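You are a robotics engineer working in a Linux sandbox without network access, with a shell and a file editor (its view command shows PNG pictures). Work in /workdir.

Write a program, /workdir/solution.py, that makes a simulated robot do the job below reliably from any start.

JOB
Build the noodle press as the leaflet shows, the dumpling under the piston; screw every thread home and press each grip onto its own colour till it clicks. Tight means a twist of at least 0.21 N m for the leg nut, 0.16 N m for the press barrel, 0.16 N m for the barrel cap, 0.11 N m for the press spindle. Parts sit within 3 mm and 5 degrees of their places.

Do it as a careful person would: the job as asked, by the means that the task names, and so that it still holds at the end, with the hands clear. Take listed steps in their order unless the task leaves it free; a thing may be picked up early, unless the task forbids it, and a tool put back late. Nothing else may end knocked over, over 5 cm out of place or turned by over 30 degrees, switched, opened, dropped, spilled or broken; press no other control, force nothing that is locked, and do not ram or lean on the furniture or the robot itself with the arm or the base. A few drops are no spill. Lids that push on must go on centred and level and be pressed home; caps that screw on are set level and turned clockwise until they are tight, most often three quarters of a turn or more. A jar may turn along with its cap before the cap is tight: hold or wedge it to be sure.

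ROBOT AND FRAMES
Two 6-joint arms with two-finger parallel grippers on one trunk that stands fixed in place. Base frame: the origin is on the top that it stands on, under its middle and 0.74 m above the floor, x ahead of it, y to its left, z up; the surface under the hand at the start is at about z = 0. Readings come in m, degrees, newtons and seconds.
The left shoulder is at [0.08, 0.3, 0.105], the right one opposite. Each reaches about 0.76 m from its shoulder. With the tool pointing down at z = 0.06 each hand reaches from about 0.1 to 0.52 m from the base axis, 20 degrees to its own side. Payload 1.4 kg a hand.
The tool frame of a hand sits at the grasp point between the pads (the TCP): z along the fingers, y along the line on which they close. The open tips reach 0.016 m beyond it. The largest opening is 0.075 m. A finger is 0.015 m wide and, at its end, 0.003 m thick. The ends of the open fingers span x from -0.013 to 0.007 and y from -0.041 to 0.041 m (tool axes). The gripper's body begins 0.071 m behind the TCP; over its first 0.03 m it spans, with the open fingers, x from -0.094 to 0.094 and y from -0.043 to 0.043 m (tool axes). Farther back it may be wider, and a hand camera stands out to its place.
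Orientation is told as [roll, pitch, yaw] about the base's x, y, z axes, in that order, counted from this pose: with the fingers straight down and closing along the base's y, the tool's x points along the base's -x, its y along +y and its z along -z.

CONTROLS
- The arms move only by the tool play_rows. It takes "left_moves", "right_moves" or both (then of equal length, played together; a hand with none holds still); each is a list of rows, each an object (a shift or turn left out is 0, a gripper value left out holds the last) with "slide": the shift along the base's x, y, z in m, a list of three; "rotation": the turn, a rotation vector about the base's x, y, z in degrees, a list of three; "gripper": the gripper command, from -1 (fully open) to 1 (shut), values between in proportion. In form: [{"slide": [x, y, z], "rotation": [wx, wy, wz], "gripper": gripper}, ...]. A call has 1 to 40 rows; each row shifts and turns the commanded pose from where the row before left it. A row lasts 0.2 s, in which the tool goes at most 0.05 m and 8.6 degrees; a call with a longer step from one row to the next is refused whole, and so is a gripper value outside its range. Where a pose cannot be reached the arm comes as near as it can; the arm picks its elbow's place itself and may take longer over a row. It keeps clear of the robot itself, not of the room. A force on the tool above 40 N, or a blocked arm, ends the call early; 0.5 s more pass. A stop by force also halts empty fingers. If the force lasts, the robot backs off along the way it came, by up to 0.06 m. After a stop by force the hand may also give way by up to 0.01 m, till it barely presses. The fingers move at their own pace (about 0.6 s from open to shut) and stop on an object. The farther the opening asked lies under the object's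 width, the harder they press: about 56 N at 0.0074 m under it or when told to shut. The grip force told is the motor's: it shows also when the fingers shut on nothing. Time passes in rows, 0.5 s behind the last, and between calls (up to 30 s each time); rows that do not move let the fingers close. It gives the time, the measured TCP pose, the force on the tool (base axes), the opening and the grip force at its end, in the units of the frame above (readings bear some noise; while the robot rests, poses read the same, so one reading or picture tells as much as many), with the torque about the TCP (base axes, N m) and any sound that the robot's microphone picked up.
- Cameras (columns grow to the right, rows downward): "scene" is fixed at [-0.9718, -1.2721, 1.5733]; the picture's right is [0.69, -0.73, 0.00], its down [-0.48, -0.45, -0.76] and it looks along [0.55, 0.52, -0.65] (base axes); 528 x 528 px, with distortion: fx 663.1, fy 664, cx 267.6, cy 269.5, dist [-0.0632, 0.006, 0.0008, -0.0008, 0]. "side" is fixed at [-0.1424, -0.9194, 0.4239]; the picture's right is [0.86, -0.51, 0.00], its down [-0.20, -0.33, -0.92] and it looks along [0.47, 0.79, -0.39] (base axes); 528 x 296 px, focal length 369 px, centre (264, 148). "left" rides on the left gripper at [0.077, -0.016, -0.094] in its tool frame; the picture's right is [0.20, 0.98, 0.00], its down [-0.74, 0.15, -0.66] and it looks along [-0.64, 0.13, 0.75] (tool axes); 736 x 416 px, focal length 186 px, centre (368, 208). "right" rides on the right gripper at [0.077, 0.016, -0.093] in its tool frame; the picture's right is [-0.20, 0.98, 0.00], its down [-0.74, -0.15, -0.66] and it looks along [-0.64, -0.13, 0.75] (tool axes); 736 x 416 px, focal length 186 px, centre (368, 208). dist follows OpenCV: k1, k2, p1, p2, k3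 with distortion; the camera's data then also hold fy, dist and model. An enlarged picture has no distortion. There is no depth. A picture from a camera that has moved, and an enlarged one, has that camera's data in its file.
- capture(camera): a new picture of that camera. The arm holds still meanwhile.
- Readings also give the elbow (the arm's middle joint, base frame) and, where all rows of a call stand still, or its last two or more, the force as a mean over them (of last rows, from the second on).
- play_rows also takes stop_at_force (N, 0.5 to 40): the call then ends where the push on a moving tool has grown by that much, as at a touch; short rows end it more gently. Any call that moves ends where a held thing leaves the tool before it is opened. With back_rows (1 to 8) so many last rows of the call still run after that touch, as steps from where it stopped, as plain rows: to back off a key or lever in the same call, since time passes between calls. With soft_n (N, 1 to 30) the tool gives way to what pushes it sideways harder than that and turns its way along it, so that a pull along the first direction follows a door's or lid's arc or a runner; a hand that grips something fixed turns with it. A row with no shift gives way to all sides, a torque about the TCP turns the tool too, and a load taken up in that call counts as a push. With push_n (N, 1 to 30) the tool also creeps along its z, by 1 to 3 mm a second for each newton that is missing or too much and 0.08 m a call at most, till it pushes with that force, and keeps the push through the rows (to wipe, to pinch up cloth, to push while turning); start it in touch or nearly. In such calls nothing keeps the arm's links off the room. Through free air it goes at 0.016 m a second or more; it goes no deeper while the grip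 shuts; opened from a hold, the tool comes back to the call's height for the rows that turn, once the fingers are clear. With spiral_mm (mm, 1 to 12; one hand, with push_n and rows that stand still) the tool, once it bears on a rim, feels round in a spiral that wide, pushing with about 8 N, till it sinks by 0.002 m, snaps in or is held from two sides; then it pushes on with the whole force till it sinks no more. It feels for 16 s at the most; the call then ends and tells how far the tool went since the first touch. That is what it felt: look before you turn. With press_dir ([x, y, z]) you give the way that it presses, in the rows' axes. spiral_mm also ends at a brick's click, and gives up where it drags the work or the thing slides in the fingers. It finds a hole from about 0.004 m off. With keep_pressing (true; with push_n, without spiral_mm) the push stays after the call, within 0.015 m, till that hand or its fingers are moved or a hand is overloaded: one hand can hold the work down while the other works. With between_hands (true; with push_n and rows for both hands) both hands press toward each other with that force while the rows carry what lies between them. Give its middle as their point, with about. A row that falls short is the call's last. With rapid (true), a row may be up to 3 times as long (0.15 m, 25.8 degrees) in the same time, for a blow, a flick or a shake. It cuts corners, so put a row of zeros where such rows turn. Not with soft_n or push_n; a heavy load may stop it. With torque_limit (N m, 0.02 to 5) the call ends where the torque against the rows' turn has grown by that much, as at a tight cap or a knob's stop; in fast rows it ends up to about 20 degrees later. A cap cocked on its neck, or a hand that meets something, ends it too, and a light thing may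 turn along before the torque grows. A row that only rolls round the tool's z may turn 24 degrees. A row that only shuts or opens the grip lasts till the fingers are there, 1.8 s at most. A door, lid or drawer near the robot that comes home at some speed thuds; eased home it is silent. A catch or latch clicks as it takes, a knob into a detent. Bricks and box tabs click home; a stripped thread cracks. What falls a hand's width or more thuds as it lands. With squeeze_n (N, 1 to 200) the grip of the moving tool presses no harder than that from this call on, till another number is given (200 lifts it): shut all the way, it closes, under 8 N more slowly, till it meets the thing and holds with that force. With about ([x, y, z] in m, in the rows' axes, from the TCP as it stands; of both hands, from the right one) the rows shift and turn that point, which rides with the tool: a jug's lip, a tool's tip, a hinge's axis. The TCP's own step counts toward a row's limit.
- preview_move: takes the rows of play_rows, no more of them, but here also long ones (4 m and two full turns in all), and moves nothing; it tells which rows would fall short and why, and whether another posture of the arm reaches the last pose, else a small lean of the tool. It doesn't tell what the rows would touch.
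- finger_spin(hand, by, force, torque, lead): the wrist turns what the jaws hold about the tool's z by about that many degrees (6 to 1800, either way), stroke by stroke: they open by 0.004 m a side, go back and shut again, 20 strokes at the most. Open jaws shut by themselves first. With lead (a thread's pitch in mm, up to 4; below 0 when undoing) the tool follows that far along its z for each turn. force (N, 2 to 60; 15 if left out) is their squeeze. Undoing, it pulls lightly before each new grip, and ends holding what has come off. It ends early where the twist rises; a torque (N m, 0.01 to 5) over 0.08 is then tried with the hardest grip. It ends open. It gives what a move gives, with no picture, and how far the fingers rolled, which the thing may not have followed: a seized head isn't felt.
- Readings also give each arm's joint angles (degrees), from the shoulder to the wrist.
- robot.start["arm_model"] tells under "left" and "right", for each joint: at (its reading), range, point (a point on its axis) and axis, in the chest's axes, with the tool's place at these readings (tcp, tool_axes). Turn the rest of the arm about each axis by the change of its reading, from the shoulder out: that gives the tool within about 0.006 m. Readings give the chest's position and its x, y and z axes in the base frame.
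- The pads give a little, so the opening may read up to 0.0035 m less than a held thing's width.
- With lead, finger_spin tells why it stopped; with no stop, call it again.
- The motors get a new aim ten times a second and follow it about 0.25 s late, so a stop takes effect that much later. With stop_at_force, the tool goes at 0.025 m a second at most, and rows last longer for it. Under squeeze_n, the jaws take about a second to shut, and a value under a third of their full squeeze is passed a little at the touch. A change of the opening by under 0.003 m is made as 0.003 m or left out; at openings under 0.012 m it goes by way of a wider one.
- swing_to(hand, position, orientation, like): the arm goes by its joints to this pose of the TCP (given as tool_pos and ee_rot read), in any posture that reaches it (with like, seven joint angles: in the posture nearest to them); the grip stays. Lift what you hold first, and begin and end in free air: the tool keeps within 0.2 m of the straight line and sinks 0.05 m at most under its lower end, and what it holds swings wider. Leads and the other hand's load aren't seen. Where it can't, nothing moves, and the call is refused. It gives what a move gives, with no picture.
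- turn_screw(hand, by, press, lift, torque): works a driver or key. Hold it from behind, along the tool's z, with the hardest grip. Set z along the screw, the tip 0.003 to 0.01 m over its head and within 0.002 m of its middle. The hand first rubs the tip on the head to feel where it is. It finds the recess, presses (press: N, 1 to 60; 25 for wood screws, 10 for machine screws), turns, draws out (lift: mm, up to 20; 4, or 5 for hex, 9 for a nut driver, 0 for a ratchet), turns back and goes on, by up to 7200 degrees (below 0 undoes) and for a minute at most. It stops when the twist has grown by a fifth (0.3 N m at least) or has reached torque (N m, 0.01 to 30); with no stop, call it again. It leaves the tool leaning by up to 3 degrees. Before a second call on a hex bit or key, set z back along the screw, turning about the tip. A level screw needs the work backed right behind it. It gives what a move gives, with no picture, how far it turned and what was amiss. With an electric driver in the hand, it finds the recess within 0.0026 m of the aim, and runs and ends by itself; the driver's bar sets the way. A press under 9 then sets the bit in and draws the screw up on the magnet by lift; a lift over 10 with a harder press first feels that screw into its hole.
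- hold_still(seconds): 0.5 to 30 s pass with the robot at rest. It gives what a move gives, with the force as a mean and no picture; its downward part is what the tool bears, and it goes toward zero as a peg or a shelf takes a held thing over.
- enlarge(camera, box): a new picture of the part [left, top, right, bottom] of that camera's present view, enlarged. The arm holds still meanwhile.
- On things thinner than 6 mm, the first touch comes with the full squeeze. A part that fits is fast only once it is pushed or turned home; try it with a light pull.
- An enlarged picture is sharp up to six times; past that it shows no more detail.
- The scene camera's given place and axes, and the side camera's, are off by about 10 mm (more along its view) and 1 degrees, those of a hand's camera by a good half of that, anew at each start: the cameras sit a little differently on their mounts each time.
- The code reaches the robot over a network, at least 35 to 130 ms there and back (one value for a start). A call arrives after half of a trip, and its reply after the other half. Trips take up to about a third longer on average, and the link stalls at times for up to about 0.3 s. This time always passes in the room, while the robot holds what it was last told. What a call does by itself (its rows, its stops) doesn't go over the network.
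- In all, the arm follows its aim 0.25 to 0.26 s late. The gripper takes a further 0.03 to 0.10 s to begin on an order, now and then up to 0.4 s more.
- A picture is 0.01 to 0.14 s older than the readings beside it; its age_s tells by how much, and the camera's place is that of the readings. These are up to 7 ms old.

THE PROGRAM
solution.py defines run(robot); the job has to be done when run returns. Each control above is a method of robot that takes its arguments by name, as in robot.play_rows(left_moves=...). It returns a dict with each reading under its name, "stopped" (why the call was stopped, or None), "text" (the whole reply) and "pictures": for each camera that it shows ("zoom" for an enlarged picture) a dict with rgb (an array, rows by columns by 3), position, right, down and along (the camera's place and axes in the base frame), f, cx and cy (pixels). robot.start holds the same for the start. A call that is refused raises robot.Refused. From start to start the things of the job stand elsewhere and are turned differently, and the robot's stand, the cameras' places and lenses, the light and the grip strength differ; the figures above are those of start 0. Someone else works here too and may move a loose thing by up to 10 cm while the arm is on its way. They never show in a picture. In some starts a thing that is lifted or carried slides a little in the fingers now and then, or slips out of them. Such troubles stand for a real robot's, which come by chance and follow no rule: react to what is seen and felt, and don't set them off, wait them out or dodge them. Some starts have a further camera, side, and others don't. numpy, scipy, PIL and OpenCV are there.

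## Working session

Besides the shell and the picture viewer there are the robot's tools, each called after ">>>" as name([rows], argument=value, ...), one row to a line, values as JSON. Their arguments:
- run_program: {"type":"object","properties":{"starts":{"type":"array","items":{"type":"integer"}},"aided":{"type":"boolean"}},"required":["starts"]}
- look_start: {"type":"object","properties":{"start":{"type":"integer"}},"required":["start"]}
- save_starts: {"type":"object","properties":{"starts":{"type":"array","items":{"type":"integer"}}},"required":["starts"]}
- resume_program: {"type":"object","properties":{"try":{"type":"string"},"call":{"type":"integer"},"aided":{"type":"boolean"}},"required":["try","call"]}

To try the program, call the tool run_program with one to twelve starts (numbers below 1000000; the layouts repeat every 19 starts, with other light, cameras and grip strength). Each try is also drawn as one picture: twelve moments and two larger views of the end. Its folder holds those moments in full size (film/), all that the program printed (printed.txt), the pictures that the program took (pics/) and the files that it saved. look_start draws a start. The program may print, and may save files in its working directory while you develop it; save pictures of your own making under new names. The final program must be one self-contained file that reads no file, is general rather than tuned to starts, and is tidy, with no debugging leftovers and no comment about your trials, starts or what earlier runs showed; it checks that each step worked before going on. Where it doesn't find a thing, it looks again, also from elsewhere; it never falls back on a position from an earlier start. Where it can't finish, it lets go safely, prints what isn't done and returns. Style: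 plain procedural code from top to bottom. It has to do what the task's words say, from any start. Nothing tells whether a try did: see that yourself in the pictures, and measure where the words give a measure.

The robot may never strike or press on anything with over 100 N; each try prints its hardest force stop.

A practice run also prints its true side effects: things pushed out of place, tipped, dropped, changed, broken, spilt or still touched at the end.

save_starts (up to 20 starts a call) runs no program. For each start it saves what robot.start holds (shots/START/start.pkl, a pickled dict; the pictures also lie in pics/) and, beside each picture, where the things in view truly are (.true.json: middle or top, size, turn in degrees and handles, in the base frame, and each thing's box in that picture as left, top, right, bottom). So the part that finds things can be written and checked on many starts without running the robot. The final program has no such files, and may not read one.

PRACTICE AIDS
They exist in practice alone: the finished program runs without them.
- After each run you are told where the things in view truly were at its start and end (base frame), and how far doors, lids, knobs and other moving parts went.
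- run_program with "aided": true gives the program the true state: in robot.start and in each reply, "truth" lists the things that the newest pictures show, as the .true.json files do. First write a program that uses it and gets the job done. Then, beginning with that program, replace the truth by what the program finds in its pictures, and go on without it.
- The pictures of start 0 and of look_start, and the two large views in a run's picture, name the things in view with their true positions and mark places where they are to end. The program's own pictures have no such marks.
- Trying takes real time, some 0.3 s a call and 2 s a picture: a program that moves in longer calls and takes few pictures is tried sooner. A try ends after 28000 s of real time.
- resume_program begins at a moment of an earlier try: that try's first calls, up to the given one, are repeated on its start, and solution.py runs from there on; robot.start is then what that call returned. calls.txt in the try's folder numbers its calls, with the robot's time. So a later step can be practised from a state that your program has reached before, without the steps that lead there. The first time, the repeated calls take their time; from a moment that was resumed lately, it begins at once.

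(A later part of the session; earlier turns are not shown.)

```bash
cd /workdir && grep "^==" runs/066*/trace.txt; grep "^==" runs/065*/trace.txt; ls runs | tail -20; grep -n "grip" runs/066*/trace.txt | head -60 | cut -c1-200
```

```text
== [93] stock  sim 100 real 81 (waiting 67)
== [120] dish  sim 132 real 107 (waiting 91)
== [159] leg 1  sim 179 real 150 (waiting 131)
== [192] leg 2  sim 219 real 186 (waiting 165)
== [233] leg 3  sim 267 real 232 (waiting 208)
== [269] plate  sim 313 real 278 (waiting 250)
== [338] nut 1  sim 454 real 476 (waiting 444)
== [440] nut 2  sim 630 real 718 (waiting 681)
== [508] nut 3  sim 775 real 990 (waiting 950)
== [544] die  sim 812 real 1051 (waiting 1008)
== [603] barrel  sim 916 real 1223 (waiting 1176)
== [641] dumpling  sim 957 real 1259 (waiting 1209)
== [675] piston  sim 998 real 1302 (waiting 1251)
== [786] cap  sim 1163 real 1590 (waiting 1524)
== [991] spindle  sim 1520 real 2033 (waiting 1910)
== [1207] red grip  sim 1778 real 2441 (waiting 2281)
== [1322] green grip  sim 1922 real 2715 (waiting 2542)
== [1371] end  sim 1998 real 2814 (waiting 2631)
== [135] stock  sim 163 real 135 (waiting 104)
== [171] dish  sim 207 real 172 (waiting 137)
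== [204] leg 1  sim 253 real 210 (waiting 170)
== [236] leg 2  sim 293 real 247 (waiting 204)
== [271] leg 3  sim 339 real 290 (waiting 242)
== [305] plate  sim 380 real 329 (waiting 275)
== [407] nut 1  sim 539 real 504 (waiting 446)
== [479] nut 2  sim 694 real 693 (waiting 629)
== [558] nut 3  sim 855 real 900 (waiting 831)
== [591] die  sim 894 real 953 (waiting 880)
== [696] barrel  sim 1053 real 1147 (waiting 1064)
== [731] dumpling  sim 1096 real 1180 (waiting 1094)
== [798] piston  sim 1184 real 1272 (waiting 1169)
== [908] cap  sim 1359 real 1544 (waiting 1429)
== [1124] spindle  sim 1748 real 1999 (waiting 1824)
== [1549] red grip  sim 2327 real 2816 (waiting 2570)
== [1565] end  sim 2352 real 2839 (waiting 2592)
049_start1
050_start1
051_start1
052_start1
053_start1
054_start1
055_start1
056_start1
056_start2
056_start3
057_start1
058_start1
059_start1
060_start1
061_start2
062_start1
063_start1
064_start2
065_start2
066_start3
296:[1002 t1524] take red grip right cost 3.66 placing 1.04 tilt 90 [ 0.639 -0.53   0.01 ]
297:   [1007 t1539] way round red grip 0.94
298:   [1007 t1539] way round red grip 0.65
299:[1019 t1550] set down red grip
301:[1034 t1568] take red grip right cost 0.69 placing 0.24 tilt 75 [ 0.193 -0.063  0.01 ]
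302:   [1040 t1573] way round red grip 0.98
303:   [1040 t1573] way round red grip 0.61
320:   [1110 t1657] looked from elsewhere red grip 0.12 []
321:   [1113 t1661] looked from elsewhere red grip 0.19 []
322:red grip: it is not where it was put
323:[1113 t1661] find red grip
324:   [1115 t1663] looked from elsewhere red grip 0.14 []
325:   [1122 t1670] looked from elsewhere red grip 0.96 [([0.159, -0.545], -15.0, 90, -0.003)]
326:   [1123 t1670] way round red grip 0.91
327:   [1123 t1670] way round red grip 0.85
328:[1123 t1670] found red grip [ 0.151 -0.562  0.013] lean 89 [([0.159, -0.545], -15.0, 90, -0.003)]
329:[1123 t1670] take red grip right cost 2.87 placing 1.20 tilt 75 [ 0.151 -0.562  0.013]
330:   [1129 t1681] way round red grip 0.99
331:   [1129 t1681] way round red grip 0.59
345:   [1190 t1755] pinch red grip right [54.0, -118.0, 31.0, -89.0] [([0.32, -0.27], 178.0, 0, 0.23)]
351:[1207 t1778] DONE red grip [([0.319, -0.269], 176.0, 0, 0.229)]
352:== [1207] red grip  sim 1778 real 2441 (waiting 2281)
353:[1207 t1778] take green grip right cost 1.30 placing 0.85 tilt 98 [ 0.2   -0.689  0.01 ]
354:green grip: it is no longer where it was
355:[1214 t1787] take green grip right cost 2.01 placing 0.82 tilt 90 [ 0.2   -0.689  0.01 ]
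356:   [1219 t1790] way round green grip 0.72
357:   [1219 t1790] way round green grip 0.59
377:   [1303 t1892] pinch green grip right [54.0, -118.0, 31.0, -89.0] []
378:green grip: the way to it is blocked
379:   [1308 t1901] pinch green grip right [54.0, -118.0, 31.0, -89.0] []
385:[1322 t1922] DONE green grip []
386:== [1322] green grip  sim 1922 real 2715 (waiting 2542)
388:   [1326 t1930] pinch red grip right [54.0, -118.0, 31.0, -89.0] [([0.319, -0.269], 176.0, 0, 0.229)]
391:   [1343 t1956] pinch green grip right [72.0, -118.0, 31.0, -89.0] []
396:   [1363 t1985] looked from elsewhere green grip 0.78 []
398:   [1363 t1985] pinch red grip right [44.0, -129.0, 21.0, -99.0] [([0.32, -0.248], 166.0, 1, 0.232)]
399:   [1369 t1994] looked from elsewhere red grip 0.14 [([0.315, -0.251], 167.0, 0, 0.229)]
400:   [1371 t1998] looked from elsewhere red grip 0.20 [([0.315, -0.251], 167.0, 0, 0.229)]
406:    eng.press_home('green grip'); print('AFTER',yaws()); eng.press_home('red grip'); print('AFTER',yaws()); leave()
```

```bash
cd /workdir && cat src/p6_finding.py
```

```text
# ---------------------------------------------------------------- looking and finding

LOOSE_PARTS = ("rack", "plate", "dish", "barrel", "cap", "die", "piston", "dumpling",
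               "nut 1", "nut 2", "nut 3", "red grip", "green grip")
TIPS = {  # by how many degrees a part is tipped as it usually rests on the table, and as it may after a fall
    "dish": (0, 180), "leg": (90, 0), "plate": (0, 180), "nut": (0, 90, 180), "die": (0, 90, 180), "barrel": (0, 98, 180),
    "dumpling": (0, 90), "piston": (0, 90, 129), "cap": (0, 90, 138, 180), "spindle": (90,),
    "red grip": (90, 0, 180), "green grip": (90, 0, 180)}
FIRST_LOOKS = ((38, 0.24, 0.21, 14, 0), (0, 0.24, 0.21, 14, 0), (60, 0.19, 0.17, 6, 15), (20, 0.33, 0.2, 16, 50))
WIDE = {"f": 186, "centre": np.array([367.5, 207.5]), "size": np.array([736, 416])}
BOTH_WAYS = np.vstack([np.eye(3), -np.eye(3)])
LEAFLET_PLACES = np.stack(np.meshgrid(np.arange(0.42, 0.66, 0.008), np.arange(-0.5, 0.5, 0.008), 0), axis=-1).reshape(-1, 3)


def photograph(side):
    shot = order("capture", camera=side)["pictures"][side]
    if "table" not in arms[side]:
        arms[side]["table"] = table_colour(side, shot)
    return prepare(side, shot)


def close_up(side, points, margin=1.25):
    """An enlarged picture that holds these world points; None where they are out of view."""
    seen = apply(inverse(where(side + " camera")), points)
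    pixels = np.clip(pixels_of(WIDE, seen[seen[:, 2] > 0.02]), -40, WIDE["size"] + 40)
    if not inside(WIDE, pixels).any():
        return None
    low, high = pixels.min(axis=0), pixels.max(axis=0)
    half = WIDE["size"] / 2 * np.clip(margin * ((high - low) / WIDE["size"]).max(), 1 / 6, 0.9)
    centre = np.clip((low + high) / 2, half, WIDE["size"] - half)
    box = [int(value) for value in np.r_[centre - half, centre + half]]
    return prepare(side, order("enlarge", camera=side, box=box)["pictures"]["zoom"])


def corners_of(name):
    return apply(where(name), parts[name]["corners"])


def ground_under(side, f, centre, pixels, height=0.0):
    """Where the rays through these pixels meet a level plane; far away for those that don't."""
    camera = where(side + " camera")
    rays = np.concatenate([(pixels - centre) / f, np.ones(pixels.shape[:-1] + (1,))], axis=-1) @ camera[:3, :3].T
    return camera[:3, 3] + rays * (camera[2, 3] - height) / np.maximum(-rays[..., 2:], 0.05)


def in_work_area(points):
    return (points[..., 0] > -0.1) & (points[..., 0] < 0.68) & (np.abs(points[..., 1]) < 0.8)


def coarse_pixels(rgb):
    rows, columns = np.mgrid[2:rgb.shape[0]:4, 2:rgb.shape[1]:4]
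    return np.dstack([columns, rows])


def table_colour(side, shot):
    pixels = coarse_pixels(shot["rgb"]).reshape(-1, 2)
    ground = ground_under(side, shot["f"], np.array([shot["cx"], shot["cy"]]), pixels)
    colours = hues(shot["rgb"])[pixels[:, 1], pixels[:, 0]]
    colours = colours[(ground[:, 0] > 0.1) & (ground[:, 0] < 0.45) & (np.abs(ground[:, 1]) < 0.45)]
    return np.median(colours[colours[:, 2] > np.percentile(colours[:, 2], 90) - 0.6], axis=0)


def open_view(picture, skip=()):
    """The pixels that show neither the robot nor a known part."""
    side, pixels = picture["side"], coarse_pixels(picture["rgb"])
    ground = ground_under(side, picture["f"], picture["centre"], pixels.reshape(-1, 2), -0.002)
    eye = where(side + " camera")[:3, 3]
    covered = hidden_by_robot(side, eye, ground) | hidden_by_parts(eye, ground, skip)
    covered = cv2.resize(covered.reshape(pixels.shape[:2]).astype(np.uint8), picture["size"], interpolation=cv2.INTER_NEAREST)
    return cv2.dilate(covered, np.ones((5, 5))) == 0


def silhouette(model, frame, picture):
    mask = np.zeros(picture["size"][::-1], np.uint8)
    seen = inverse(where(picture["side"] + " camera")) @ frame
    for hull in model["hulls"]:
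        pixels = np.clip(pixels_of(picture, apply(seen, hull)), -4000, 4000)
        cv2.fillConvexPoly(mask, cv2.convexHull((pixels * 4).astype(np.int32)), 1, shift=2)
    return mask


def on_table(name, turned_so):
    """The pose in which a part that is turned so touches the table, with its middle over the origin."""
    model = SHAPES[kind_of(name)]
    frame = turned_so @ pose(-model["middle"])
    return raised(-apply(frame, model["corners"])[:, 2].min()) @ frame


def resting_poses(name, fallen):
    """The ways in which a part can lie on the table, each with the angle by which it is tipped."""
    repeats, poses = SHAPES[kind_of(name)]["repeats"], []
    for tip in TIPS.get(kind_of(name), (0,))[:None if fallen else 1]:
        period = 360 if tip % 180 else 360 / repeats if repeats else 1
        poses += [(tip, spin(2, yaw * DEG) @ on_table(name, spin(0, tip * DEG))) for yaw in np.arange(0, period, 15)]
    return poses


def match_blob(name, picture, blob, view, fallen):
    """How well the part's outline can cover a blob of pixels, and the pose at which it does."""
    model, side = SHAPES[kind_of(name)], picture["side"]
    moments = cv2.moments(blob, True)
    middle = np.array([moments["m10"], moments["m01"]]) / moments["m00"]
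    best = (0.0, None, 0)
    for tip, frame in resting_poses(name, fallen):
        height = apply(frame, model["middle"])[2]
        ground = ground_under(side, picture["f"], picture["centre"], middle, height)
        frame, overlap = pose(ground - height * UP) @ frame, 0.0
        for _ in range(3):
            drawn = silhouette(model, frame, picture) & view
            own = cv2.moments(drawn, True)
            if not 0.4 < own["m00"] / moments["m00"] < 3:
                break
            shared = cv2.countNonZero(drawn & blob)
            overlap = shared / (own["m00"] + moments["m00"] - shared)
            best = max(best, (overlap, frame, tip), key=lambda one: one[0])
            own_middle = np.array([own["m10"], own["m01"]]) / own["m00"]
            frame = pose(ground - ground_under(side, picture["f"], picture["centre"], own_middle, height)) @ frame
    return best


def blobs_of(picture, colour, view):
    mask = picture["masks"]["warm" if colour == "red" else colour].astype(np.uint8) & view
    mask = cv2.morphologyEx(cv2.morphologyEx(mask, cv2.MORPH_CLOSE, np.ones((3, 3))), cv2.MORPH_OPEN, np.ones((3, 3)))
    for contour in cv2.findContours(mask, cv2.RETR_EXTERNAL, cv2.CHAIN_APPROX_SIMPLE)[0]:
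        ground = ground_under(picture["side"], picture["f"], picture["centre"], contour[:, 0].mean(axis=0), 0.015)
        near = length(ground - where(picture["side"] + " camera")[:3, 3]) < 0.6
        if cv2.contourArea(contour) > 25 and near and in_work_area(ground) and ("leaflet" in parts or ground[0] < 0.44):
            blob = cv2.drawContours(np.zeros_like(mask), [contour], 0, 1, -1) & view
            if picture["masks"][colour][blob > 0].mean() > 0.4:
                yield blob


def try_part(name, frame, picture, unevenness=0):
    """Fits a part that is not yet known, starting at a guessed pose, and leaves the belief as it was."""
    before = belief["cover"].copy()
    add_part(name, frame, FIXED)
    sideways = 3 + 40 * parts[name]["radius"] + deviations_of(name, picture["side"] + " camera")[:3].max() / MM
    uneven = np.maximum(unevenness, (1.5, 5) if name == "dumpling" else (0.05, 0.05))
    loosen(name, spread(sideways, *uneven, 7))
    result = best_fit(name, picture, 2)
    middle = apply(frame @ nudge(result["change"]) if result else frame, parts[name]["middle"])
    if name != "base" and hidden_by_parts(where(picture["side"] + " camera")[:3, 3], middle[None], [name])[0]:
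        result = None
    result = result and result | {"name": name, "frame": frame, "loosened": belief["cover"]}
    del parts[name]
    belief["cover"] = before
    return result


def adopt(results):
    """Takes in the best of the tried parts if it matches well enough."""
    best = max(filter(None, results), key=lambda result: result["match"], default=None)
    if not best or best["match"] < 0.55 or best["extent"] < 250:
        return False
    add_part(best["name"], best["frame"], FIXED)
    belief["cover"] = best["loosened"]
    absorb(*best["update"])
    return True


def spot_parts(picture, wanted, fallen=False):
    """Looks for these parts by colour and outline, and takes in those that a close-up bears out."""
    side = picture["side"]
    for colour in ("dark", "brown", "red", "brass", "green", "pale"):
        missing = [name for name in wanted if name not in parts and SHAPES[kind_of(name)]["colour"] == colour]
        view = open_view(picture).astype(np.uint8) if missing else None
        for blob in blobs_of(picture, colour, view) if missing else ():
            names = {kind_of(name): name for name in missing[::-1] if name not in parts}.values()
            guesses = [(name, *match_blob(name, picture, blob, view, fallen)) for name in names]
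            guesses = [guess for guess in guesses if guess[1] > 0.45]
            if not guesses:
                continue
            name, _, frame, _ = max(guesses, key=lambda guess: guess[1])
            zoomed = close_up(side, apply(frame, SHAPES[kind_of(name)]["corners"]), 1.5) or picture
            results = []
            for name, _, frame, tip in guesses:
                middle = pose(apply(frame, SHAPES[kind_of(name)]["middle"]))
                for yaw in (0, np.pi) if tip % 180 or name == "rack" else (0,):
                    results.append(try_part(name, middle @ spin(2, yaw) @ inverse(middle) @ frame, zoomed, 6 * fallen))
            adopt(results)


def vote_for_leaflet(picture):
    """The leaflet stands where a sheet of its size is full of lines and has bare surroundings."""
    across, up = np.meshgrid(np.linspace(-0.235, 0.235, 17), np.linspace(-0.07, 1.07, 11))
    on_sheet = ((np.abs(across) < 0.21) & (up > 0) & (up < 1)).ravel()
    sheet = np.dstack([np.where(up > 0, 0.157, 0.3) * up, across, 0.266 * np.maximum(up, 0)]).reshape(-1, 3)
    seen = apply(inverse(where(picture["side"] + " camera")), LEAFLET_PLACES[:, None] + sheet)
    pixels = pixels_of(picture, seen)
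    spots = spots_of(picture, pixels)
    busy = picture["distances"].min(axis=0)[spots] < 0.011 * picture["f"] / seen[..., 2]
    shown = inside(picture, pixels) & open_view(picture)[spots]
    rig["votes"] = rig.get("votes", 0) + (shown * np.where(on_sheet, busy - 0.5, 0.4 - 1.2 * busy)).sum(axis=1)


def place_leaflet():
    if "leaflet" not in parts and np.max(rig.get("votes", 0)) > 100:
        add_part("leaflet", pose(LEAFLET_PLACES[np.argmax(rig["votes"])]), spread(6, 1, 0.5, 1))


def fill_rack(picture):
    """Finds the legs and the spindle in the rack, whichever way round the rack and the spindle's bar stand."""
    if "rack" not in parts or "spindle" in parts or rig.get("rack filled"):
        return
    zoomed = close_up(picture["side"], np.vstack([corners_of("rack"), corners_of("rack") + 0.08 * UP]), 1.1) or picture
    rack = belief["value"]["rack"]
    guesses = [(way, way @ pose([0, RACK_SLOTS[3] * MM, 6 * MM]) @ bar)
               for way in rack @ spin(2, np.array([0, np.pi])) for bar in spin(2, np.array([0, np.pi]))]
    scores = [pin_colours(zoomed, spindle) for _, spindle in guesses]
    if max(scores) > 1.0:
        way, spindle = guesses[np.argmax(scores)]
        believe("rack", way, spread(2, 0.05, 0.05, 1))
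        add_part("spindle", inverse(way) @ spindle, spread(1, 0.2, 1, 2), "rack")
        for number, y in enumerate(RACK_SLOTS[:3], 1):
            add_part(f"leg {number}", pose([0, y * MM, 6 * MM]), spread(1, 0.2, 0.3, 2), "rack")
        rig["rack filled"] = True
        track_all(zoomed, ["rack"])


def pin_colours(picture, spindle):
    """From 0 to 2: how much red and green shows where a spindle at this pose has its red and its green pin."""
    total = 0.0
    for colour, x in PIN_X.items():
        seen = apply(inverse(where(picture["side"] + " camera")) @ spindle, np.array([(x, 0, z) for z in range(62, 78)]) * MM)
        pixels = pixels_of(picture, seen)
        off = cv2.distanceTransform((~picture["masks"][colour]).astype(np.uint8), cv2.DIST_L2, 3)[spots_of(picture, pixels)]
        total += np.mean(inside(picture, pixels) & (off < 4 * MM * picture["f"] / seen[:, 2]))
    return total


def note_mat(picture):
    """Keeps the green places on the table in mind, so as to set nothing down on the mat."""
    pixels = coarse_pixels(picture["rgb"])[picture["masks"]["green"][2::4, 2::4] & open_view(picture)[2::4, 2::4]]
    ground = ground_under(picture["side"], picture["f"], picture["centre"], pixels)
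    near = length(ground - where(picture["side"] + " camera")[:3, 3]) < 0.55
    rig["mat"] = np.unique(np.vstack([rig["mat"], ground[near].round(2)]), axis=0)


def look_round(side, wanted, fallen=False):
    """One wide picture: corrects the belief and looks for what is missing."""
    picture = photograph(side)
    for name, match in track_all(picture).items():
        if match is not None and belief["parent"][name] is None and name not in ("base", "rack", "leaflet"):
            rig["misses"][name] = rig["misses"].get(name, 0) + 1 if match < 0.3 else 0
            if rig["misses"][name] > 1:
                rig["misses"][name] = 0
                lose(name)
    if "leaflet" not in parts:
        vote_for_leaflet(picture)
        place_leaflet()
    spot_parts(picture, wanted, fallen)
    fill_rack(picture)
    note_mat(picture)
    return picture


def posture(side, swing, reach, height, tilt, roll):
    """Joint readings for a tool swung inward, reaching out, tilted outward and rolled inward by so much."""
    inward = -DEG if side == "left" else DEG
    tool = pose(ROOT[side] * [1, 1, 0]) @ spin(2, swing * inward) @ pose([reach, 0, height])
    return joints_for(side, tool @ spin(1, -tilt * DEG) @ spin(2, roll * inward) @ DOWNWARD)


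def park(side):
    """Swings an arm out of the other's way."""
    home = posture(side, -60, 0.22, 0.24, 22, 0)
    return length(arms[side]["joints"] - home) < 6 * DEG or travel(side, home)


def viewpoints(side, target, distances, elevations=(35, 85)):
    """Joint readings, with room around the arm, at which its camera sees the target clear of its fingers."""
    def some(low, high):
        return chance.uniform(low, high, 5000)

    eyes = pose(target) @ spin(2, some(-np.pi, np.pi)) @ spin(1, (90 - some(*elevations)) * DEG) @ raised(some(*distances))
    cameras = eyes @ DOWNWARD @ spin(2, some(-np.pi, np.pi)) @ spin(0, -some(14, 28) * DEG) @ spin(1, some(-20, 20) * DEG)
    joints = joints_for(side, cameras @ inverse(belief["value"][side + " camera"]))
    joints = joints[joint_room(joints) > 4 * DEG][:300]
    return joints[room_at(side, joints) > TRAVEL_ROOM + 0.007]


def glimpse_base(side):
    """Takes the base for the dark blob that fits it best, as a rough first guess."""
    picture = photograph(side)
    view = open_view(picture, rig["done"]).astype(np.uint8)
    guesses = [match_blob("base", picture, blob, view, False)[:2] for blob in blobs_of(picture, "dark", view)
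               if blob.sum() > 1500]
    overlap, frame = max(guesses, key=lambda guess: guess[0], default=(0, None))
    return frame if overlap > 0.6 else None


def find_base():
    """Looks about until it has the base in a close view, and tells which arm saw it."""
    for view in FIRST_LOOKS:
        for side in SIDES:
            park(OTHER[side])
            rough = glimpse_base(side) if travel(side, posture(side, *view)) else None
            if rough is None:
                continue
            side = "left" if rough[1, 3] > 0 else "right"
            park(OTHER[side])
            choices = viewpoints(side, rough[:3, 3], (0.24, 0.32), (50, 85))
            if not len(choices) or not travel(side, choices[np.argmin(length(choices[:, 4:]))]):
                continue
            rough = glimpse_base(side)
            if rough is not None:
                picture = close_up(side, apply(rough, SHAPES["base"]["corners"]), 1.3)
                rough = pose(rough[:3, 3]) @ spin(2, heading(rig["last seen"].get("base", rough)))
                if adopt([try_part("base", rough @ spin(2, yaw * DEG), picture) for yaw in range(-54, 60, 12)]):
                    return side
    raise Trouble("the base was not found")


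def calibrate(side):
    """Learns an arm's errors by looking at the base from postures that differ as much as they can."""
    park(OTHER[side])
    choices = np.vstack([viewpoints(side, middle_of("base"), (0.2, 0.42), (30, 85)) for _ in range(2)])
    choices = choices[(np.abs(choices[:, 4]) < 45 * DEG) & (np.abs(choices[:, 5]) < 95 * DEG)]
    seen = []
    for number in range(8):
        if not len(choices):
            break
        if number:
            apart = length(choices[:, None] - np.array(seen)).min(axis=1)
            index = np.argmin(np.abs(apart - 0.3 * number))
        else:
            index = np.argmin(length(choices - arms[side]["joints"]) if "table" in arms[side] else length(choices[:, 4:]))
        seen.append(choices[index])
        if travel(side, choices[index]):
            wide = photograph(side)
            zoomed = close_up(side, corners_of("base"), 1.2) or wide
            for picture in (wide, zoomed):
                if number == 0:
                    doubt_arm(side)
                    doubt("base", spread(40, 0, 0, 4) * (not arms[OTHER[side]].get("calibrated")))
                track("base", picture)
            vote_for_leaflet(wide)
    arms[side]["calibrated"] = True


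def well_seen(side, joints, cells):
    """Which places on the table the camera sees near, steeply and clear of the fingers at these joint readings."""
    cameras = true_chain(side, joints)[..., 6, :, :] @ belief["value"][side + " camera"]
    seen = apply(inverse(cameras), cells)
    pixels = pixels_of(WIDE, seen)
    clear = inside(WIDE, pixels, 25) & (pixels[..., 1] < 165 + 0.5 * np.maximum(np.abs(pixels[..., 0] - 368) - 110, 0))
    return clear * np.clip((cameras[..., 2:3, 3] / length(seen) - 0.45) / 0.25, 0, 1)


def explore(wanted, centre, reach, views, fallen=False):
    """Looks over the table, first within that reach of the centre, till all the wanted parts are found."""
    cells = np.stack(np.meshgrid(np.arange(-0.04, 0.66, 0.04), np.arange(-0.76, 0.78, 0.04), 0), axis=-1).reshape(-1, 3)
    worth = 1 / (1 + (length(cells - centre) / reach) ** 6)
    if "leaflet" in parts:
        worth *= distance_to(parts["leaflet"], apply(inverse(where("leaflet")), cells + 0.01 * UP)) > 0
    side = "left" if centre[1] > 0 else "right"
    for _ in range(views):
        if all(name in parts for name in wanted):
            return True
        crowd = (length(cells[:, None] - cells) < 0.12) @ worth * chance.uniform(0.7, 1, len(cells))
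        target = cells[np.argmax(crowd * worth * np.where((cells[:, 1] > 0) == (side == "left"), 2, 1))]
        if abs(target[1]) > 0.06 or chance.random() < 0.3:
            side = "left" if target[1] > 0 else "right"
        park(OTHER[side])
        choices = viewpoints(side, target, (0.2, 0.4), (40, 88))
        if len(choices):
            gains = well_seen(side, choices, cells) @ worth / (1 + 0.3 * length(choices - arms[side]["joints"]))
            if travel(side, choices[np.argmax(gains)]):
                look_round(side, [name for name in wanted if fallen or name in LOOSE_PARTS], fallen)
                eye = where(side + " camera")[:3, 3]
                worth *= 1 - 0.8 * well_seen(side, arms[side]["joints"], cells) * ~hidden_by_parts(eye, cells)
        worth[length(cells - target) < 0.06] *= 0.5
    return all(name in parts for name in wanted)


def ledges(centre):
    """The places round the centre, on and close beside the known things, where a fallen part may have come to lie."""
    steps = np.arange(-0.16, 0.16, 0.004)
    points = np.stack(np.meshgrid(steps, steps, np.arange(0, 0.12, 0.002)), axis=-1) + centre * [1, 1, 0]
    room = np.full(points.shape[:3], 9.0)
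    for name, model in parts.items():
        near = length(points - middle_of(name)) < model["radius"] + 0.03
        room[near] = np.minimum(room[near], distance_to(model, apply(inverse(where(name)), points[near])))
    solid_here = room < 1.3 * MM
    solid_here[..., 0] = room[..., :8].min(axis=-1) < 0.03
    covered = np.any([solid_here[..., above:above - 9] for above in range(1, 9)], axis=0)
    return points[:, :, :-9][solid_here[..., :-9] & ~covered]


def strange_edges(picture):
    """The picture without the edges that the robot and the known parts account for."""
    known = (~open_view(picture, parts)).astype(np.uint8)
    for name in [name for name in parts if parts[name]["edges"]]:
        samples, seen = visible_edges(name, picture)[0], inverse(where(picture["side"] + " camera")) @ where(name)
        ends = [pixels_of(picture, apply(seen, samples[:, :3] + share * samples[:, 3:])) for share in (-0.5, 0.5)]
        cv2.polylines(known, list(np.stack(ends, axis=1).round().astype(np.int32)), False, 1, 5)
    return picture | {"distances": edge_maps(picture["edges"] & (known == 0), picture["angle"])}


def likely_rests(name, picture, spots):
    """The poses at these spots in which the part would account for most of the picture's strange edges."""
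    model, camera, strange = SHAPES[kind_of(name)], where(picture["side"] + " camera"), strange_edges(picture)
    off_colour, guesses = colour_distances(picture, model["colour"]), []
    for _, rest in resting_poses(name, True):
        seen = inverse(camera) @ pose(spots.mean(axis=0)) @ rest
        samples = outline(model, inverse(seen)[:3, 3])[0]
        samples = samples[~behind_part(model, inverse(seen)[:3, 3], samples[:, :3])]
        samples = samples[::1 + len(samples) // 80]
        _, normals, spacing, scale, _ = project_edges(picture, seen, samples)
        pixels = pixels_of(picture, apply(inverse(camera), apply(rest, samples[:, :3]) + spots[:, None]))
        misses = edge_distances(strange, pixels, normals, off_colour) / scale / (1.2 * MM + 0.02 * model["radius"])
        scores = 1 / (1 + misses**2) @ spacing / spacing.sum()
        guesses.append((scores.max(), pose(spots[scores.argmax()]) @ rest))
    return sorted(guesses, key=lambda guess: -guess[0])[:4]


def comb(name, centre, views):
    """Looks for a fallen part by its edges alone, on and between the known things; tells whether it was found."""
    spots, side = ledges(centre), "left" if centre[1] > 0 else "right"
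    tiles = np.unique((spots / 0.08).round(), axis=0, return_inverse=True)[1].ravel()
    tiles = [spots[tiles == number] for number in np.unique(tiles)]
    tiles.sort(key=lambda tile: length(tile.mean(axis=0) - centre))
    park(OTHER[side])
    for view in range(views if tiles else 0):
        choices = viewpoints(side, spots.mean(axis=0), (0.18, 0.3), (35, 60) if view % 2 else (60, 88))
        if not len(choices) or not travel(side, choices[np.argmax(well_seen(side, choices, spots[::40]).sum(axis=1))]):
            continue
        look_round(side, [name], True)
        for tile in tiles:
            if name not in parts and well_seen(side, arms[side]["joints"], tile).mean() > 0.2:
                picture = close_up(side, np.vstack([tile + way * SHAPES[kind_of(name)]["radius"] for way in BOTH_WAYS]), 1)
                guesses = likely_rests(name, picture, tile)
                adopt([try_part(name, frame, picture, 9) for score, frame in guesses if score > 0.45])
        if name in parts:
            return True
    return False


def wake(robot):
    """Takes the first readings and lifts both hands above everything that stands on the table."""
    rig.update({"robot": robot, "floor": 0.1, "unrest": 0.0, "done": [], "mat": np.zeros((0, 3)),
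                "misses": {}, "last seen": {}, "taken from": {}, "base astray": False})
    for side in SIDES:
        doubt_arm(side)
    note_reading(robot.start)
    add_part("pole", pose(-ROOT["left"]), FIXED, "left root")
    for number, side in enumerate(SIDES, 1):
        add_part(f"mount {number}", raised(-ROOT[side][2]), FIXED, side + " root")
    for side in SIDES:
        start_afresh(side)
        swing = arms[side]["joints"][0] / DEG * (-1 if side == "left" else 1)
        play(side, joint_line(arms[side]["joints"], posture(side, swing, 0.3, 0.2, 15, 0))[1:])


def take_stock():
    """Calibrates both arms and finds every part."""
    side = find_base()
    calibrate(side)
    calibrate(OTHER[side])
    place_leaflet()
    explore(LOOSE_PARTS + ("spindle",), middle_of("base") + [0.05, 0, 0], 0.45, 40)
    rig["floor"] = 0.0
```

```bash
cd /workdir && sed -n '303,322p;331,351p;357,385p' runs/066*/trace.txt | cut -c1-190; grep -n "cap" runs/066*/trace.txt | head; sed -n '/take cap/,/DONE cap/p' runs/066*/trace.txt | cut -c1-190 | head -50
```

```text
   [1040 t1573] way round red grip 0.61
   [1056 t1591] fit [-1.1  0.3 27.  -0.  -0.4] [ 1.6  1.3 29.8 -0.4 -0. ] F[-1  1  1] T-0.02 g19.2 [([0.315, -0.269], -101.0, 1, 0.258)]
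   [1057 t1591] way round spindle 0.84
   [1057 t1591] way round spindle 0.84
   [1063 t1599] fit [-3.3 -0.6 17.7 -1.1  0.7] [-2.8 -0.1 18.2 -1.   0.8] F[-2 -2  3] T-0.01 g19.2 [([0.319, -0.271], -99.0, 2, 0.247)]
   [1065 t1601] fit [-1.8  1.4 21.2 -0.3  0.2] [-1.9  0.9 21.  -0.2  0.1] F[-1  1 -2] T-0.03 g19.2 [([0.318, -0.271], -99.0, 1, 0.249)]
   [1071 t1609] fit [ 0.6  0.1 17.6 -0.7  0.8] [ 0.3 -2.  18.8 -0.7  0.5] F[-2  1  3] T-0.03 g19.2 [([0.316, -0.268], -98.0, 2, 0.247)]
   [1073 t1611] fit [ 1.6 -2.2 19.6  0.2 -0.6] [ 1.4 -0.8 17.3  0.  -0.1] F[ 0  0 -1] T0.01 g19.2 [([0.316, -0.268], -98.0, 1, 0.247)]
   [1079 t1619] fit [ 2.9 -0.1 16.3 -0.8  0.7] [ 4.8 -0.6 17.1 -1.   0.7] F[-2  2  3] T-0.03 g19.2 [([0.313, -0.266], -96.0, 2, 0.247)]
   [1081 t1621] fit [ 6.6  1.1 17.7  0.2 -0.6] [ 6.3  0.8 18.1  0.3 -0.5] F[ 0  1 -2] T-0.04 g19.2 [([0.311, -0.266], -96.0, 0, 0.247)]
   [1087 t1628] fit [-1.2 -1.6 15.5 -0.4  0.6] [-1.3 -1.2 15.7 -0.4  0.7] F[0 0 2] T-0.05 g19.2 [([0.318, -0.269], -99.0, 2, 0.245)]
   [1089 t1630] fit [ 0.1 -0.2 18.1  0.5 -0.4] [-3.5 -2.7 16.7  1.3 -1.2] F[ 3  0 -4] T-0.02 g19.2 [([0.319, -0.269], -99.0, 1, 0.245)]
   [1095 t1638] fit [-1.8 -1.2 15.4 -0.6  0.3] [-1.8 -1.4 18.9 -1.1  0.5] F[-1 -2  3] T-0.01 g19.2 [([0.314, -0.269], -99.0, 3, 0.246)]
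   [1097 t1640] fit [-0.5  0.9 21.  -0.2 -0.3] [ 1.6  1.3 19.8 -0.3  0.2] F[ 0  1 -2] T-0.02 g19.2 [([0.312, -0.27], -99.0, 1, 0.248)]
   [1103 t1650] lowered [ 5.3  8.3 -2.1  1.7 -1.6] F[1 0 0] T0.00 g19.2 [([0.306, -0.274], -98.0, 1, 0.23)]
   [1103 t1650] entered [ 5.3  8.3  1.9  1.7 -1.6] F[1 0 0] T0.00 g19.2
   [1104] heard: thud
   [1110 t1657] looked from elsewhere red grip 0.12 []
   [1113 t1661] looked from elsewhere red grip 0.19 []
red grip: it is not where it was put
   [1129 t1681] way round red grip 0.59
   [1143 t1699] fit [ 1.   1.6 28.9 -0.4 -0.1] [ 0.8  1.2 28.8  0.3 -0.3] F[-1 -1  1] T0.05 g19.2 [([0.32, -0.269], 173.0, 1, 0.258)]
   [1144 t1699] way round spindle 0.82
   [1144 t1699] way round spindle 0.83
   [1150 t1708] fit [ 1.   0.1 16.7 -0.9 -0.7] [ 0.1 -0.4 15.8 -0.7 -0.8] F[-3  0  3] T0.08 g19.2 [([0.32, -0.27], 173.0, 1, 0.246)]
   [1152 t1709] fit [-0.1 -1.6 21.8 -0.2 -0.5] [ 0.2 -1.3 22.  -0.  -0.5] F[-1 -1 -3] T0.01 g19.2 [([0.322, -0.27], 173.0, 1, 0.251)]
   [1158 t1717] fit [-0.3 -4.1 17.3 -1.5 -0.5] [-0.7 -4.4 18.  -1.5 -0.5] F[-2  1  3] T0.00 g19.2 [([0.324, -0.272], 172.0, 2, 0.247)]
   [1160 t1719] fit [-0.5 -3.5 19.9 -0.2 -0. ] [-0.5 -3.5 19.4 -0.1  0. ] F[ 0 -1 -2] T-0.03 g19.2 [([0.323, -0.271], 172.0, 0, 0.248)]
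   [1166 t1726] fit [-0.4  0.8 16.  -0.8 -0.1] [ 0.1  1.  16.3 -0.8 -0.1] F[0 0 2] T0.00 g19.2 [([0.319, -0.269], 172.0, 1, 0.245)]
   [1168 t1728] fit [-0.2  1.8 21.   0.   0.2] [ 0.8 -2.  21.1  0.4  0.4] F[-1  1 -2] T-0.02 g19.2 [([0.318, -0.27], 172.0, 0, 0.25)]
   [1174 t1736] fit [ 0.5 -1.9 15.8 -0.4 -0.2] [ 1.1 -2.6 16.1 -0.1 -0.1] F[2 1 1] T-0.04 g19.2 [([0.318, -0.269], 170.0, 1, 0.245)]
   [1176 t1738] fit [ 1.8 -1.2 22.9  0.6  0.2] [ 1.4 -1.4 22.7  0.6  0.2] F[ 0  0 -2] T-0.04 g19.2 [([0.317, -0.269], 170.0, 0, 0.251)]
   [1185 t1751] lowered [ 1.  -3.7  1.  -1.6 -1. ] F[1 2 2] T-0.04 g19.2 [([0.319, -0.27], 171.0, 3, 0.233)]
   [1185 t1751] entered [ 1.  -3.7  5.  -1.6 -1. ] F[1 2 2] T-0.04 g19.2
   [1190 t1755] pinch red grip right [54.0, -118.0, 31.0, -89.0] [([0.32, -0.27], 178.0, 0, 0.23)]
   [1201 t1767] tighten spindle [54.0, -118.0, 31.0, -89.0]
   [1202] heard: snap
   [1203 t1774] wind 3/3 tilt 90 z168.8 F[ 5 -1  0] T0.20 g36.4 [([0.343, -0.235], 54.0, 0, 0.168)]
   [1203 t1774] nip 3.0 twist 0.41 F[ 5 -1  0] T0.20 g36.4 [54.0, -119.0, 31.0, -89.0]
   [1203 t1774] tightened True twist 0.41 F[ 5 -1  0] T0.20 g36.4 [54.0, -119.0, 31.0, -89.0]
[1207 t1778] DONE red grip [([0.319, -0.269], 176.0, 0, 0.229)]
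   [1219 t1790] way round green grip 0.59
   [1235 t1812] fit [-1.1 -1.8 28.2 -0.4  0.1] [ 5.6  5.5 18.5 -2.1  3.8] F[-1 -1 -2] T0.02 g20.0 []
   [1236 t1812] way round spindle 0.86
   [1236 t1812] way round spindle 0.83
   [1242 t1820] fit [ 0.5 -0.8 16.  -1.  -0.5] [-0.4 -0.5 16.2 -1.2 -0.5] F[ 1 -1  2] T0.03 g20.0 []
   [1244 t1822] fit [-0.9 -0.2 23.1 -0.8 -0.4] [-0.7  0.  22.7 -0.8 -0.5] F[-1 -1 -3] T-0.01 g20.0 []
   [1250 t1830] fit [-1.  -2.2 17.8 -1.1 -0.2] [-1.6 -1.7 18.4 -1.2 -0.2] F[-2 -1  4] T0.02 g20.0 []
   [1252 t1831] fit [-2.  -1.8 21.7 -0.8  0. ] [-1.5 -2.6 20.8 -0.3  0.3] F[-1  0 -2] T0.00 g20.0 []
   [1258 t1839] fit [-0.9  1.3 17.8 -1.5 -0.3] [-2.   1.7 18.4 -1.5 -0.4] F[ 1 -2  2] T0.04 g20.0 []
   [1260 t1840] fit [-1.7  1.7 19.8 -0.5 -0.1] [-0.6  1.8 19.1 -0.5 -0.2] F[ 0  0 -2] T0.02 g20.0 []
   [1266 t1848] fit [ 1.8  1.4 17.4 -1.2 -0.4] [ 2.7  1.9 18.5 -1.3 -0.5] F[0 1 0] T-0.05 g20.0 []
   [1268 t1850] fit [ 4.6  2.1 20.2 -0.2 -0.2] [ 3.8  1.9 20.  -0.2 -0.3] F[-2 -2 -2] T0.03 g20.0 []
   [1274 t1857] fit [-1.2  1.  17.  -1.5 -0.1] [-2.6  1.6 18.2 -1.5 -0.1] F[-1 -1  4] T0.05 g20.0 []
   [1276 t1859] fit [-2.6  2.4 19.2 -0.4  0.1] [-2.7  2.3 18.7 -0.5  0. ] F[-1 -1 -2] T0.02 g20.0 []
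   [1282 t1867] fit [-0.3 -0.3 16.3 -1.4 -0.4] [-1.2  1.1 18.1 -2.8 -0.3] F[-1 -1  3] T0.03 g20.0 []
   [1284 t1868] fit [-0.8  1.7 19.  -1.8 -0.1] [-0.   0.5 17.4 -1.3  0.2] F[ 0 -1 -2] T0.01 g20.0 []
   [1290 t1876] fit [-0.8  0.1 15.2 -0.6 -0.1] [ 0.2 -0.1 14.9 -0.5 -0. ] F[4 1 1] T-0.01 g20.0 []
   [1292 t1878] fit [ 1.1 -0.1 22.2  0.1  0.2] [ 1.  -0.4 22.6  0.1  0.1] F[-2  0 -2] T-0.06 g20.0 []
   [1299 t1888] lowered [ 0.9 -0.7 -2.4 -0.1  0.1] F[1 0 2] T0.05 g20.0 []
   [1299 t1888] entered [ 0.9 -0.7  1.6 -0.1  0.1] F[1 0 2] T0.05 g20.0
   [1303 t1892] pinch green grip right [54.0, -118.0, 31.0, -89.0] []
green grip: the way to it is blocked
   [1308 t1901] pinch green grip right [54.0, -118.0, 31.0, -89.0] []
   [1316 t1910] tighten spindle [54.0, -118.0, 31.0, -89.0]
   [1317] heard: snap
   [1318 t1917] wind 3/3 tilt 90 z169.1 F[-6 -1  1] T0.25 g36.4 [([0.344, -0.235], 54.0, 0, 0.168)]
   [1318 t1917] nip 3.1 twist 0.41 F[-6 -1  1] T0.25 g36.4 [54.0, -119.0, 31.0, -89.0]
   [1318 t1917] tightened True twist 0.41 F[-6 -1  1] T0.25 g36.4 [54.0, -119.0, 31.0, -89.0]
[1322 t1922] DONE green grip []
193:[675 t998] take cap right cost 2.82 placing 1.20 tilt 30 [ 0.479 -0.657  0.   ]
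206:cap: it does not sit in its thread
207:[737 t1075] take cap right cost 1.75 placing 1.30 tilt 30 [ 0.343 -0.24   0.167]
209:cap: it slipped out of the hand
210:[752 t1091] find cap
211:   [754 t1093] looked from elsewhere cap 0.74 [([0.344, -0.235], -26.0, 0, 0.167)]
212:[754 t1093] found cap [ 0.342 -0.239  0.167] lean 0 [([0.344, -0.235], -26.0, 0, 0.167)]
226:   [778 t1153] tighten cap [1.0, -105.0, 31.0, -89.0]
233:[786 t1163] DONE cap [([0.344, -0.235], -118.0, 0, 0.162)]
234:== [786] cap  sim 1163 real 1590 (waiting 1524)
[675 t998] take cap right cost 2.82 placing 1.20 tilt 30 [ 0.479 -0.657  0.   ]
   [693 t1020] fit [-0.2  0.6 21.5  0.2  0.4] [-0.1  0.7 21.7  0.2  0.4] F[3 2 0] T0.02 g29.2 [([0.342, -0.236], -122.0, 0, 0.184)]
   [699 t1025] fit [ 0.5  0.5  9.  -0.4 -0.4] [-2.4  2.  10.9 -0.9 -1.2] F[-1 -2  9] T0.07 g29.2 [([0.342, -0.236], -123.0, 1, 0.171)]
   [701 t1027] fit [-1.8  1.8 16.9 -0.8 -1.2] [-2.2  1.6 17.3 -0.6 -0.9] F[-2 -1 -4] T0.03 g29.2 [([0.343, -0.236], -123.0, 1, 0.177)]
   [707 t1034] fit [-1.8  0.5  8.  -0.3 -0.3] [-1.2  1.2  8.1 -0.3 -0.2] F[0 2 3] T-0.06 g29.2 [([0.344, -0.236], -123.0, 0, 0.168)]
   [709 t1036] fit [-0.5  0.  16.  -0.3 -0.2] [-0.8 -0.  16.2 -0.3 -0.3] F[-1  0 -5] T-0.01 g29.2 [([0.346, -0.236], -123.0, 1, 0.175)]
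   [715 t1042] fit [ 2.3 -0.9 10.7 -0.3 -0.9] [ 0.8 -1.5 12.1 -0.7 -1.1] F[-4 -3 16] T0.00 g29.2 [([0.348, -0.236], -122.0, 0, 0.172)]
   [717 t1044] fit [ 1.6 -1.8 14.4 -0.6 -1. ] [ 1.  -1.6 14.   0.1  0.1] F[-3  0 -4] T0.01 g29.2 [([0.349, -0.235], -122.0, 1, 0.172)]
   [723 t1051] fit [-2.8  0.5  9.4 -0.3 -0.3] [-1.6  1.2  8.9 -0.2 -0.4] F[-2  1  7] T0.03 g29.2 [([0.345, -0.236], -119.0, 0, 0.168)]
   [723 t1051] entered [-1.6  1.2  8.9 -0.2 -0.4] F[-2  1  7] T0.03 g29.2
   [726 t1054] height 7.6
   [729 t1062] wind 135/135 tilt 31 z167.0 F[-3 -5 -2] T0.07 g60.4 [([0.344, -0.235], 115.0, 0, 0.167)]
   [733 t1071] wind 134/135 tilt 31 z166.3 F[-4 -4  0] T0.03 g61.6 [([0.344, -0.235], -13.0, 0, 0.167)]
cap: it does not sit in its thread
[737 t1075] take cap right cost 1.75 placing 1.30 tilt 30 [ 0.343 -0.24   0.167]
   [750] TROUBLE in order
cap: it slipped out of the hand
[752 t1091] find cap
   [754 t1093] looked from elsewhere cap 0.74 [([0.344, -0.235], -26.0, 0, 0.167)]
[754 t1093] found cap [ 0.342 -0.239  0.167] lean 0 [([0.344, -0.235], -26.0, 0, 0.167)]
   [755 t1093] height 6.0
   [760 t1104] wind 134/135 tilt 38 z165.5 F[ 0 -1  0] T0.07 g60.8 [([0.344, -0.235], -158.0, 0, 0.166)]
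   [762 t1111] wind 134/135 tilt 29 z164.8 F[-2 -4  0] T0.06 g61.6 [([0.344, -0.235], 119.0, 0, 0.165)]
   [763 t1111] height 4.1
   [765 t1119] wind 134/135 tilt 30 z165.0 F[-2 -2  0] T0.09 g61.2 [([0.344, -0.235], 5.0, 0, 0.165)]
   [767 t1126] wind 134/135 tilt 30 z164.2 F[-2 -2  0] T0.09 g61.2 [([0.344, -0.235], -107.0, 0, 0.164)]
   [768 t1126] height 2.9
   [770 t1134] wind 134/135 tilt 30 z163.8 F[-1 -1  0] T0.07 g60.4 [([0.344, -0.235], 135.0, 0, 0.163)]
   [772 t1141] wind 135/135 tilt 22 z163.1 F[ 0 -1  0] T0.09 g61.6 [([0.344, -0.235], 8.0, 0, 0.163)]
   [773 t1141] height 1.4
   [775] stopped in row 11 (right hand): the torque grew by the amount asked; the commanded pose is now the measured one
   [775 t1149] wind 129/140 tilt 30 z162.1 F[0 2 2] T-0.22 g60.8 [([0.344, -0.235], -105.0, 0, 0.162)]
   [777 t1150] height 1.0
   [778 t1153] tighten cap [1.0, -105.0, 31.0, -89.0]
   [780 t1156] wind 2/3 tilt 22 z162.5 F[ 3 -1  4] T0.29 g60.8 [([0.344, -0.235], -107.0, 0, 0.162)]
   [781 t1157] wind 3/3 tilt 23 z162.5 F[ 3 -1  4] T0.30 g60.8 [([0.344, -0.235], -110.0, 0, 0.162)]
   [782 t1158] wind 3/3 tilt 23 z162.5 F[ 4 -2  4] T0.32 g60.8 [([0.344, -0.235], -113.0, 0, 0.162)]
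   [783 t1160] wind 3/3 tilt 23 z162.5 F[ 4 -2  4] T0.31 g60.8 [([0.344, -0.235], -116.0, 0, 0.162)]
   [784 t1161] wind 2/3 tilt 23 z162.5 F[ 0 -2  3] T0.58 g60.8 [([0.344, -0.235], -119.0, 0, 0.162)]
   [784 t1161] tightened True twist 0.58 F[ 0 -2  3] T0.58 g60.8 [1.0, -119.0, 31.0, -89.0]
[786 t1163] DONE cap [([0.344, -0.235], -118.0, 0, 0.162)]
```

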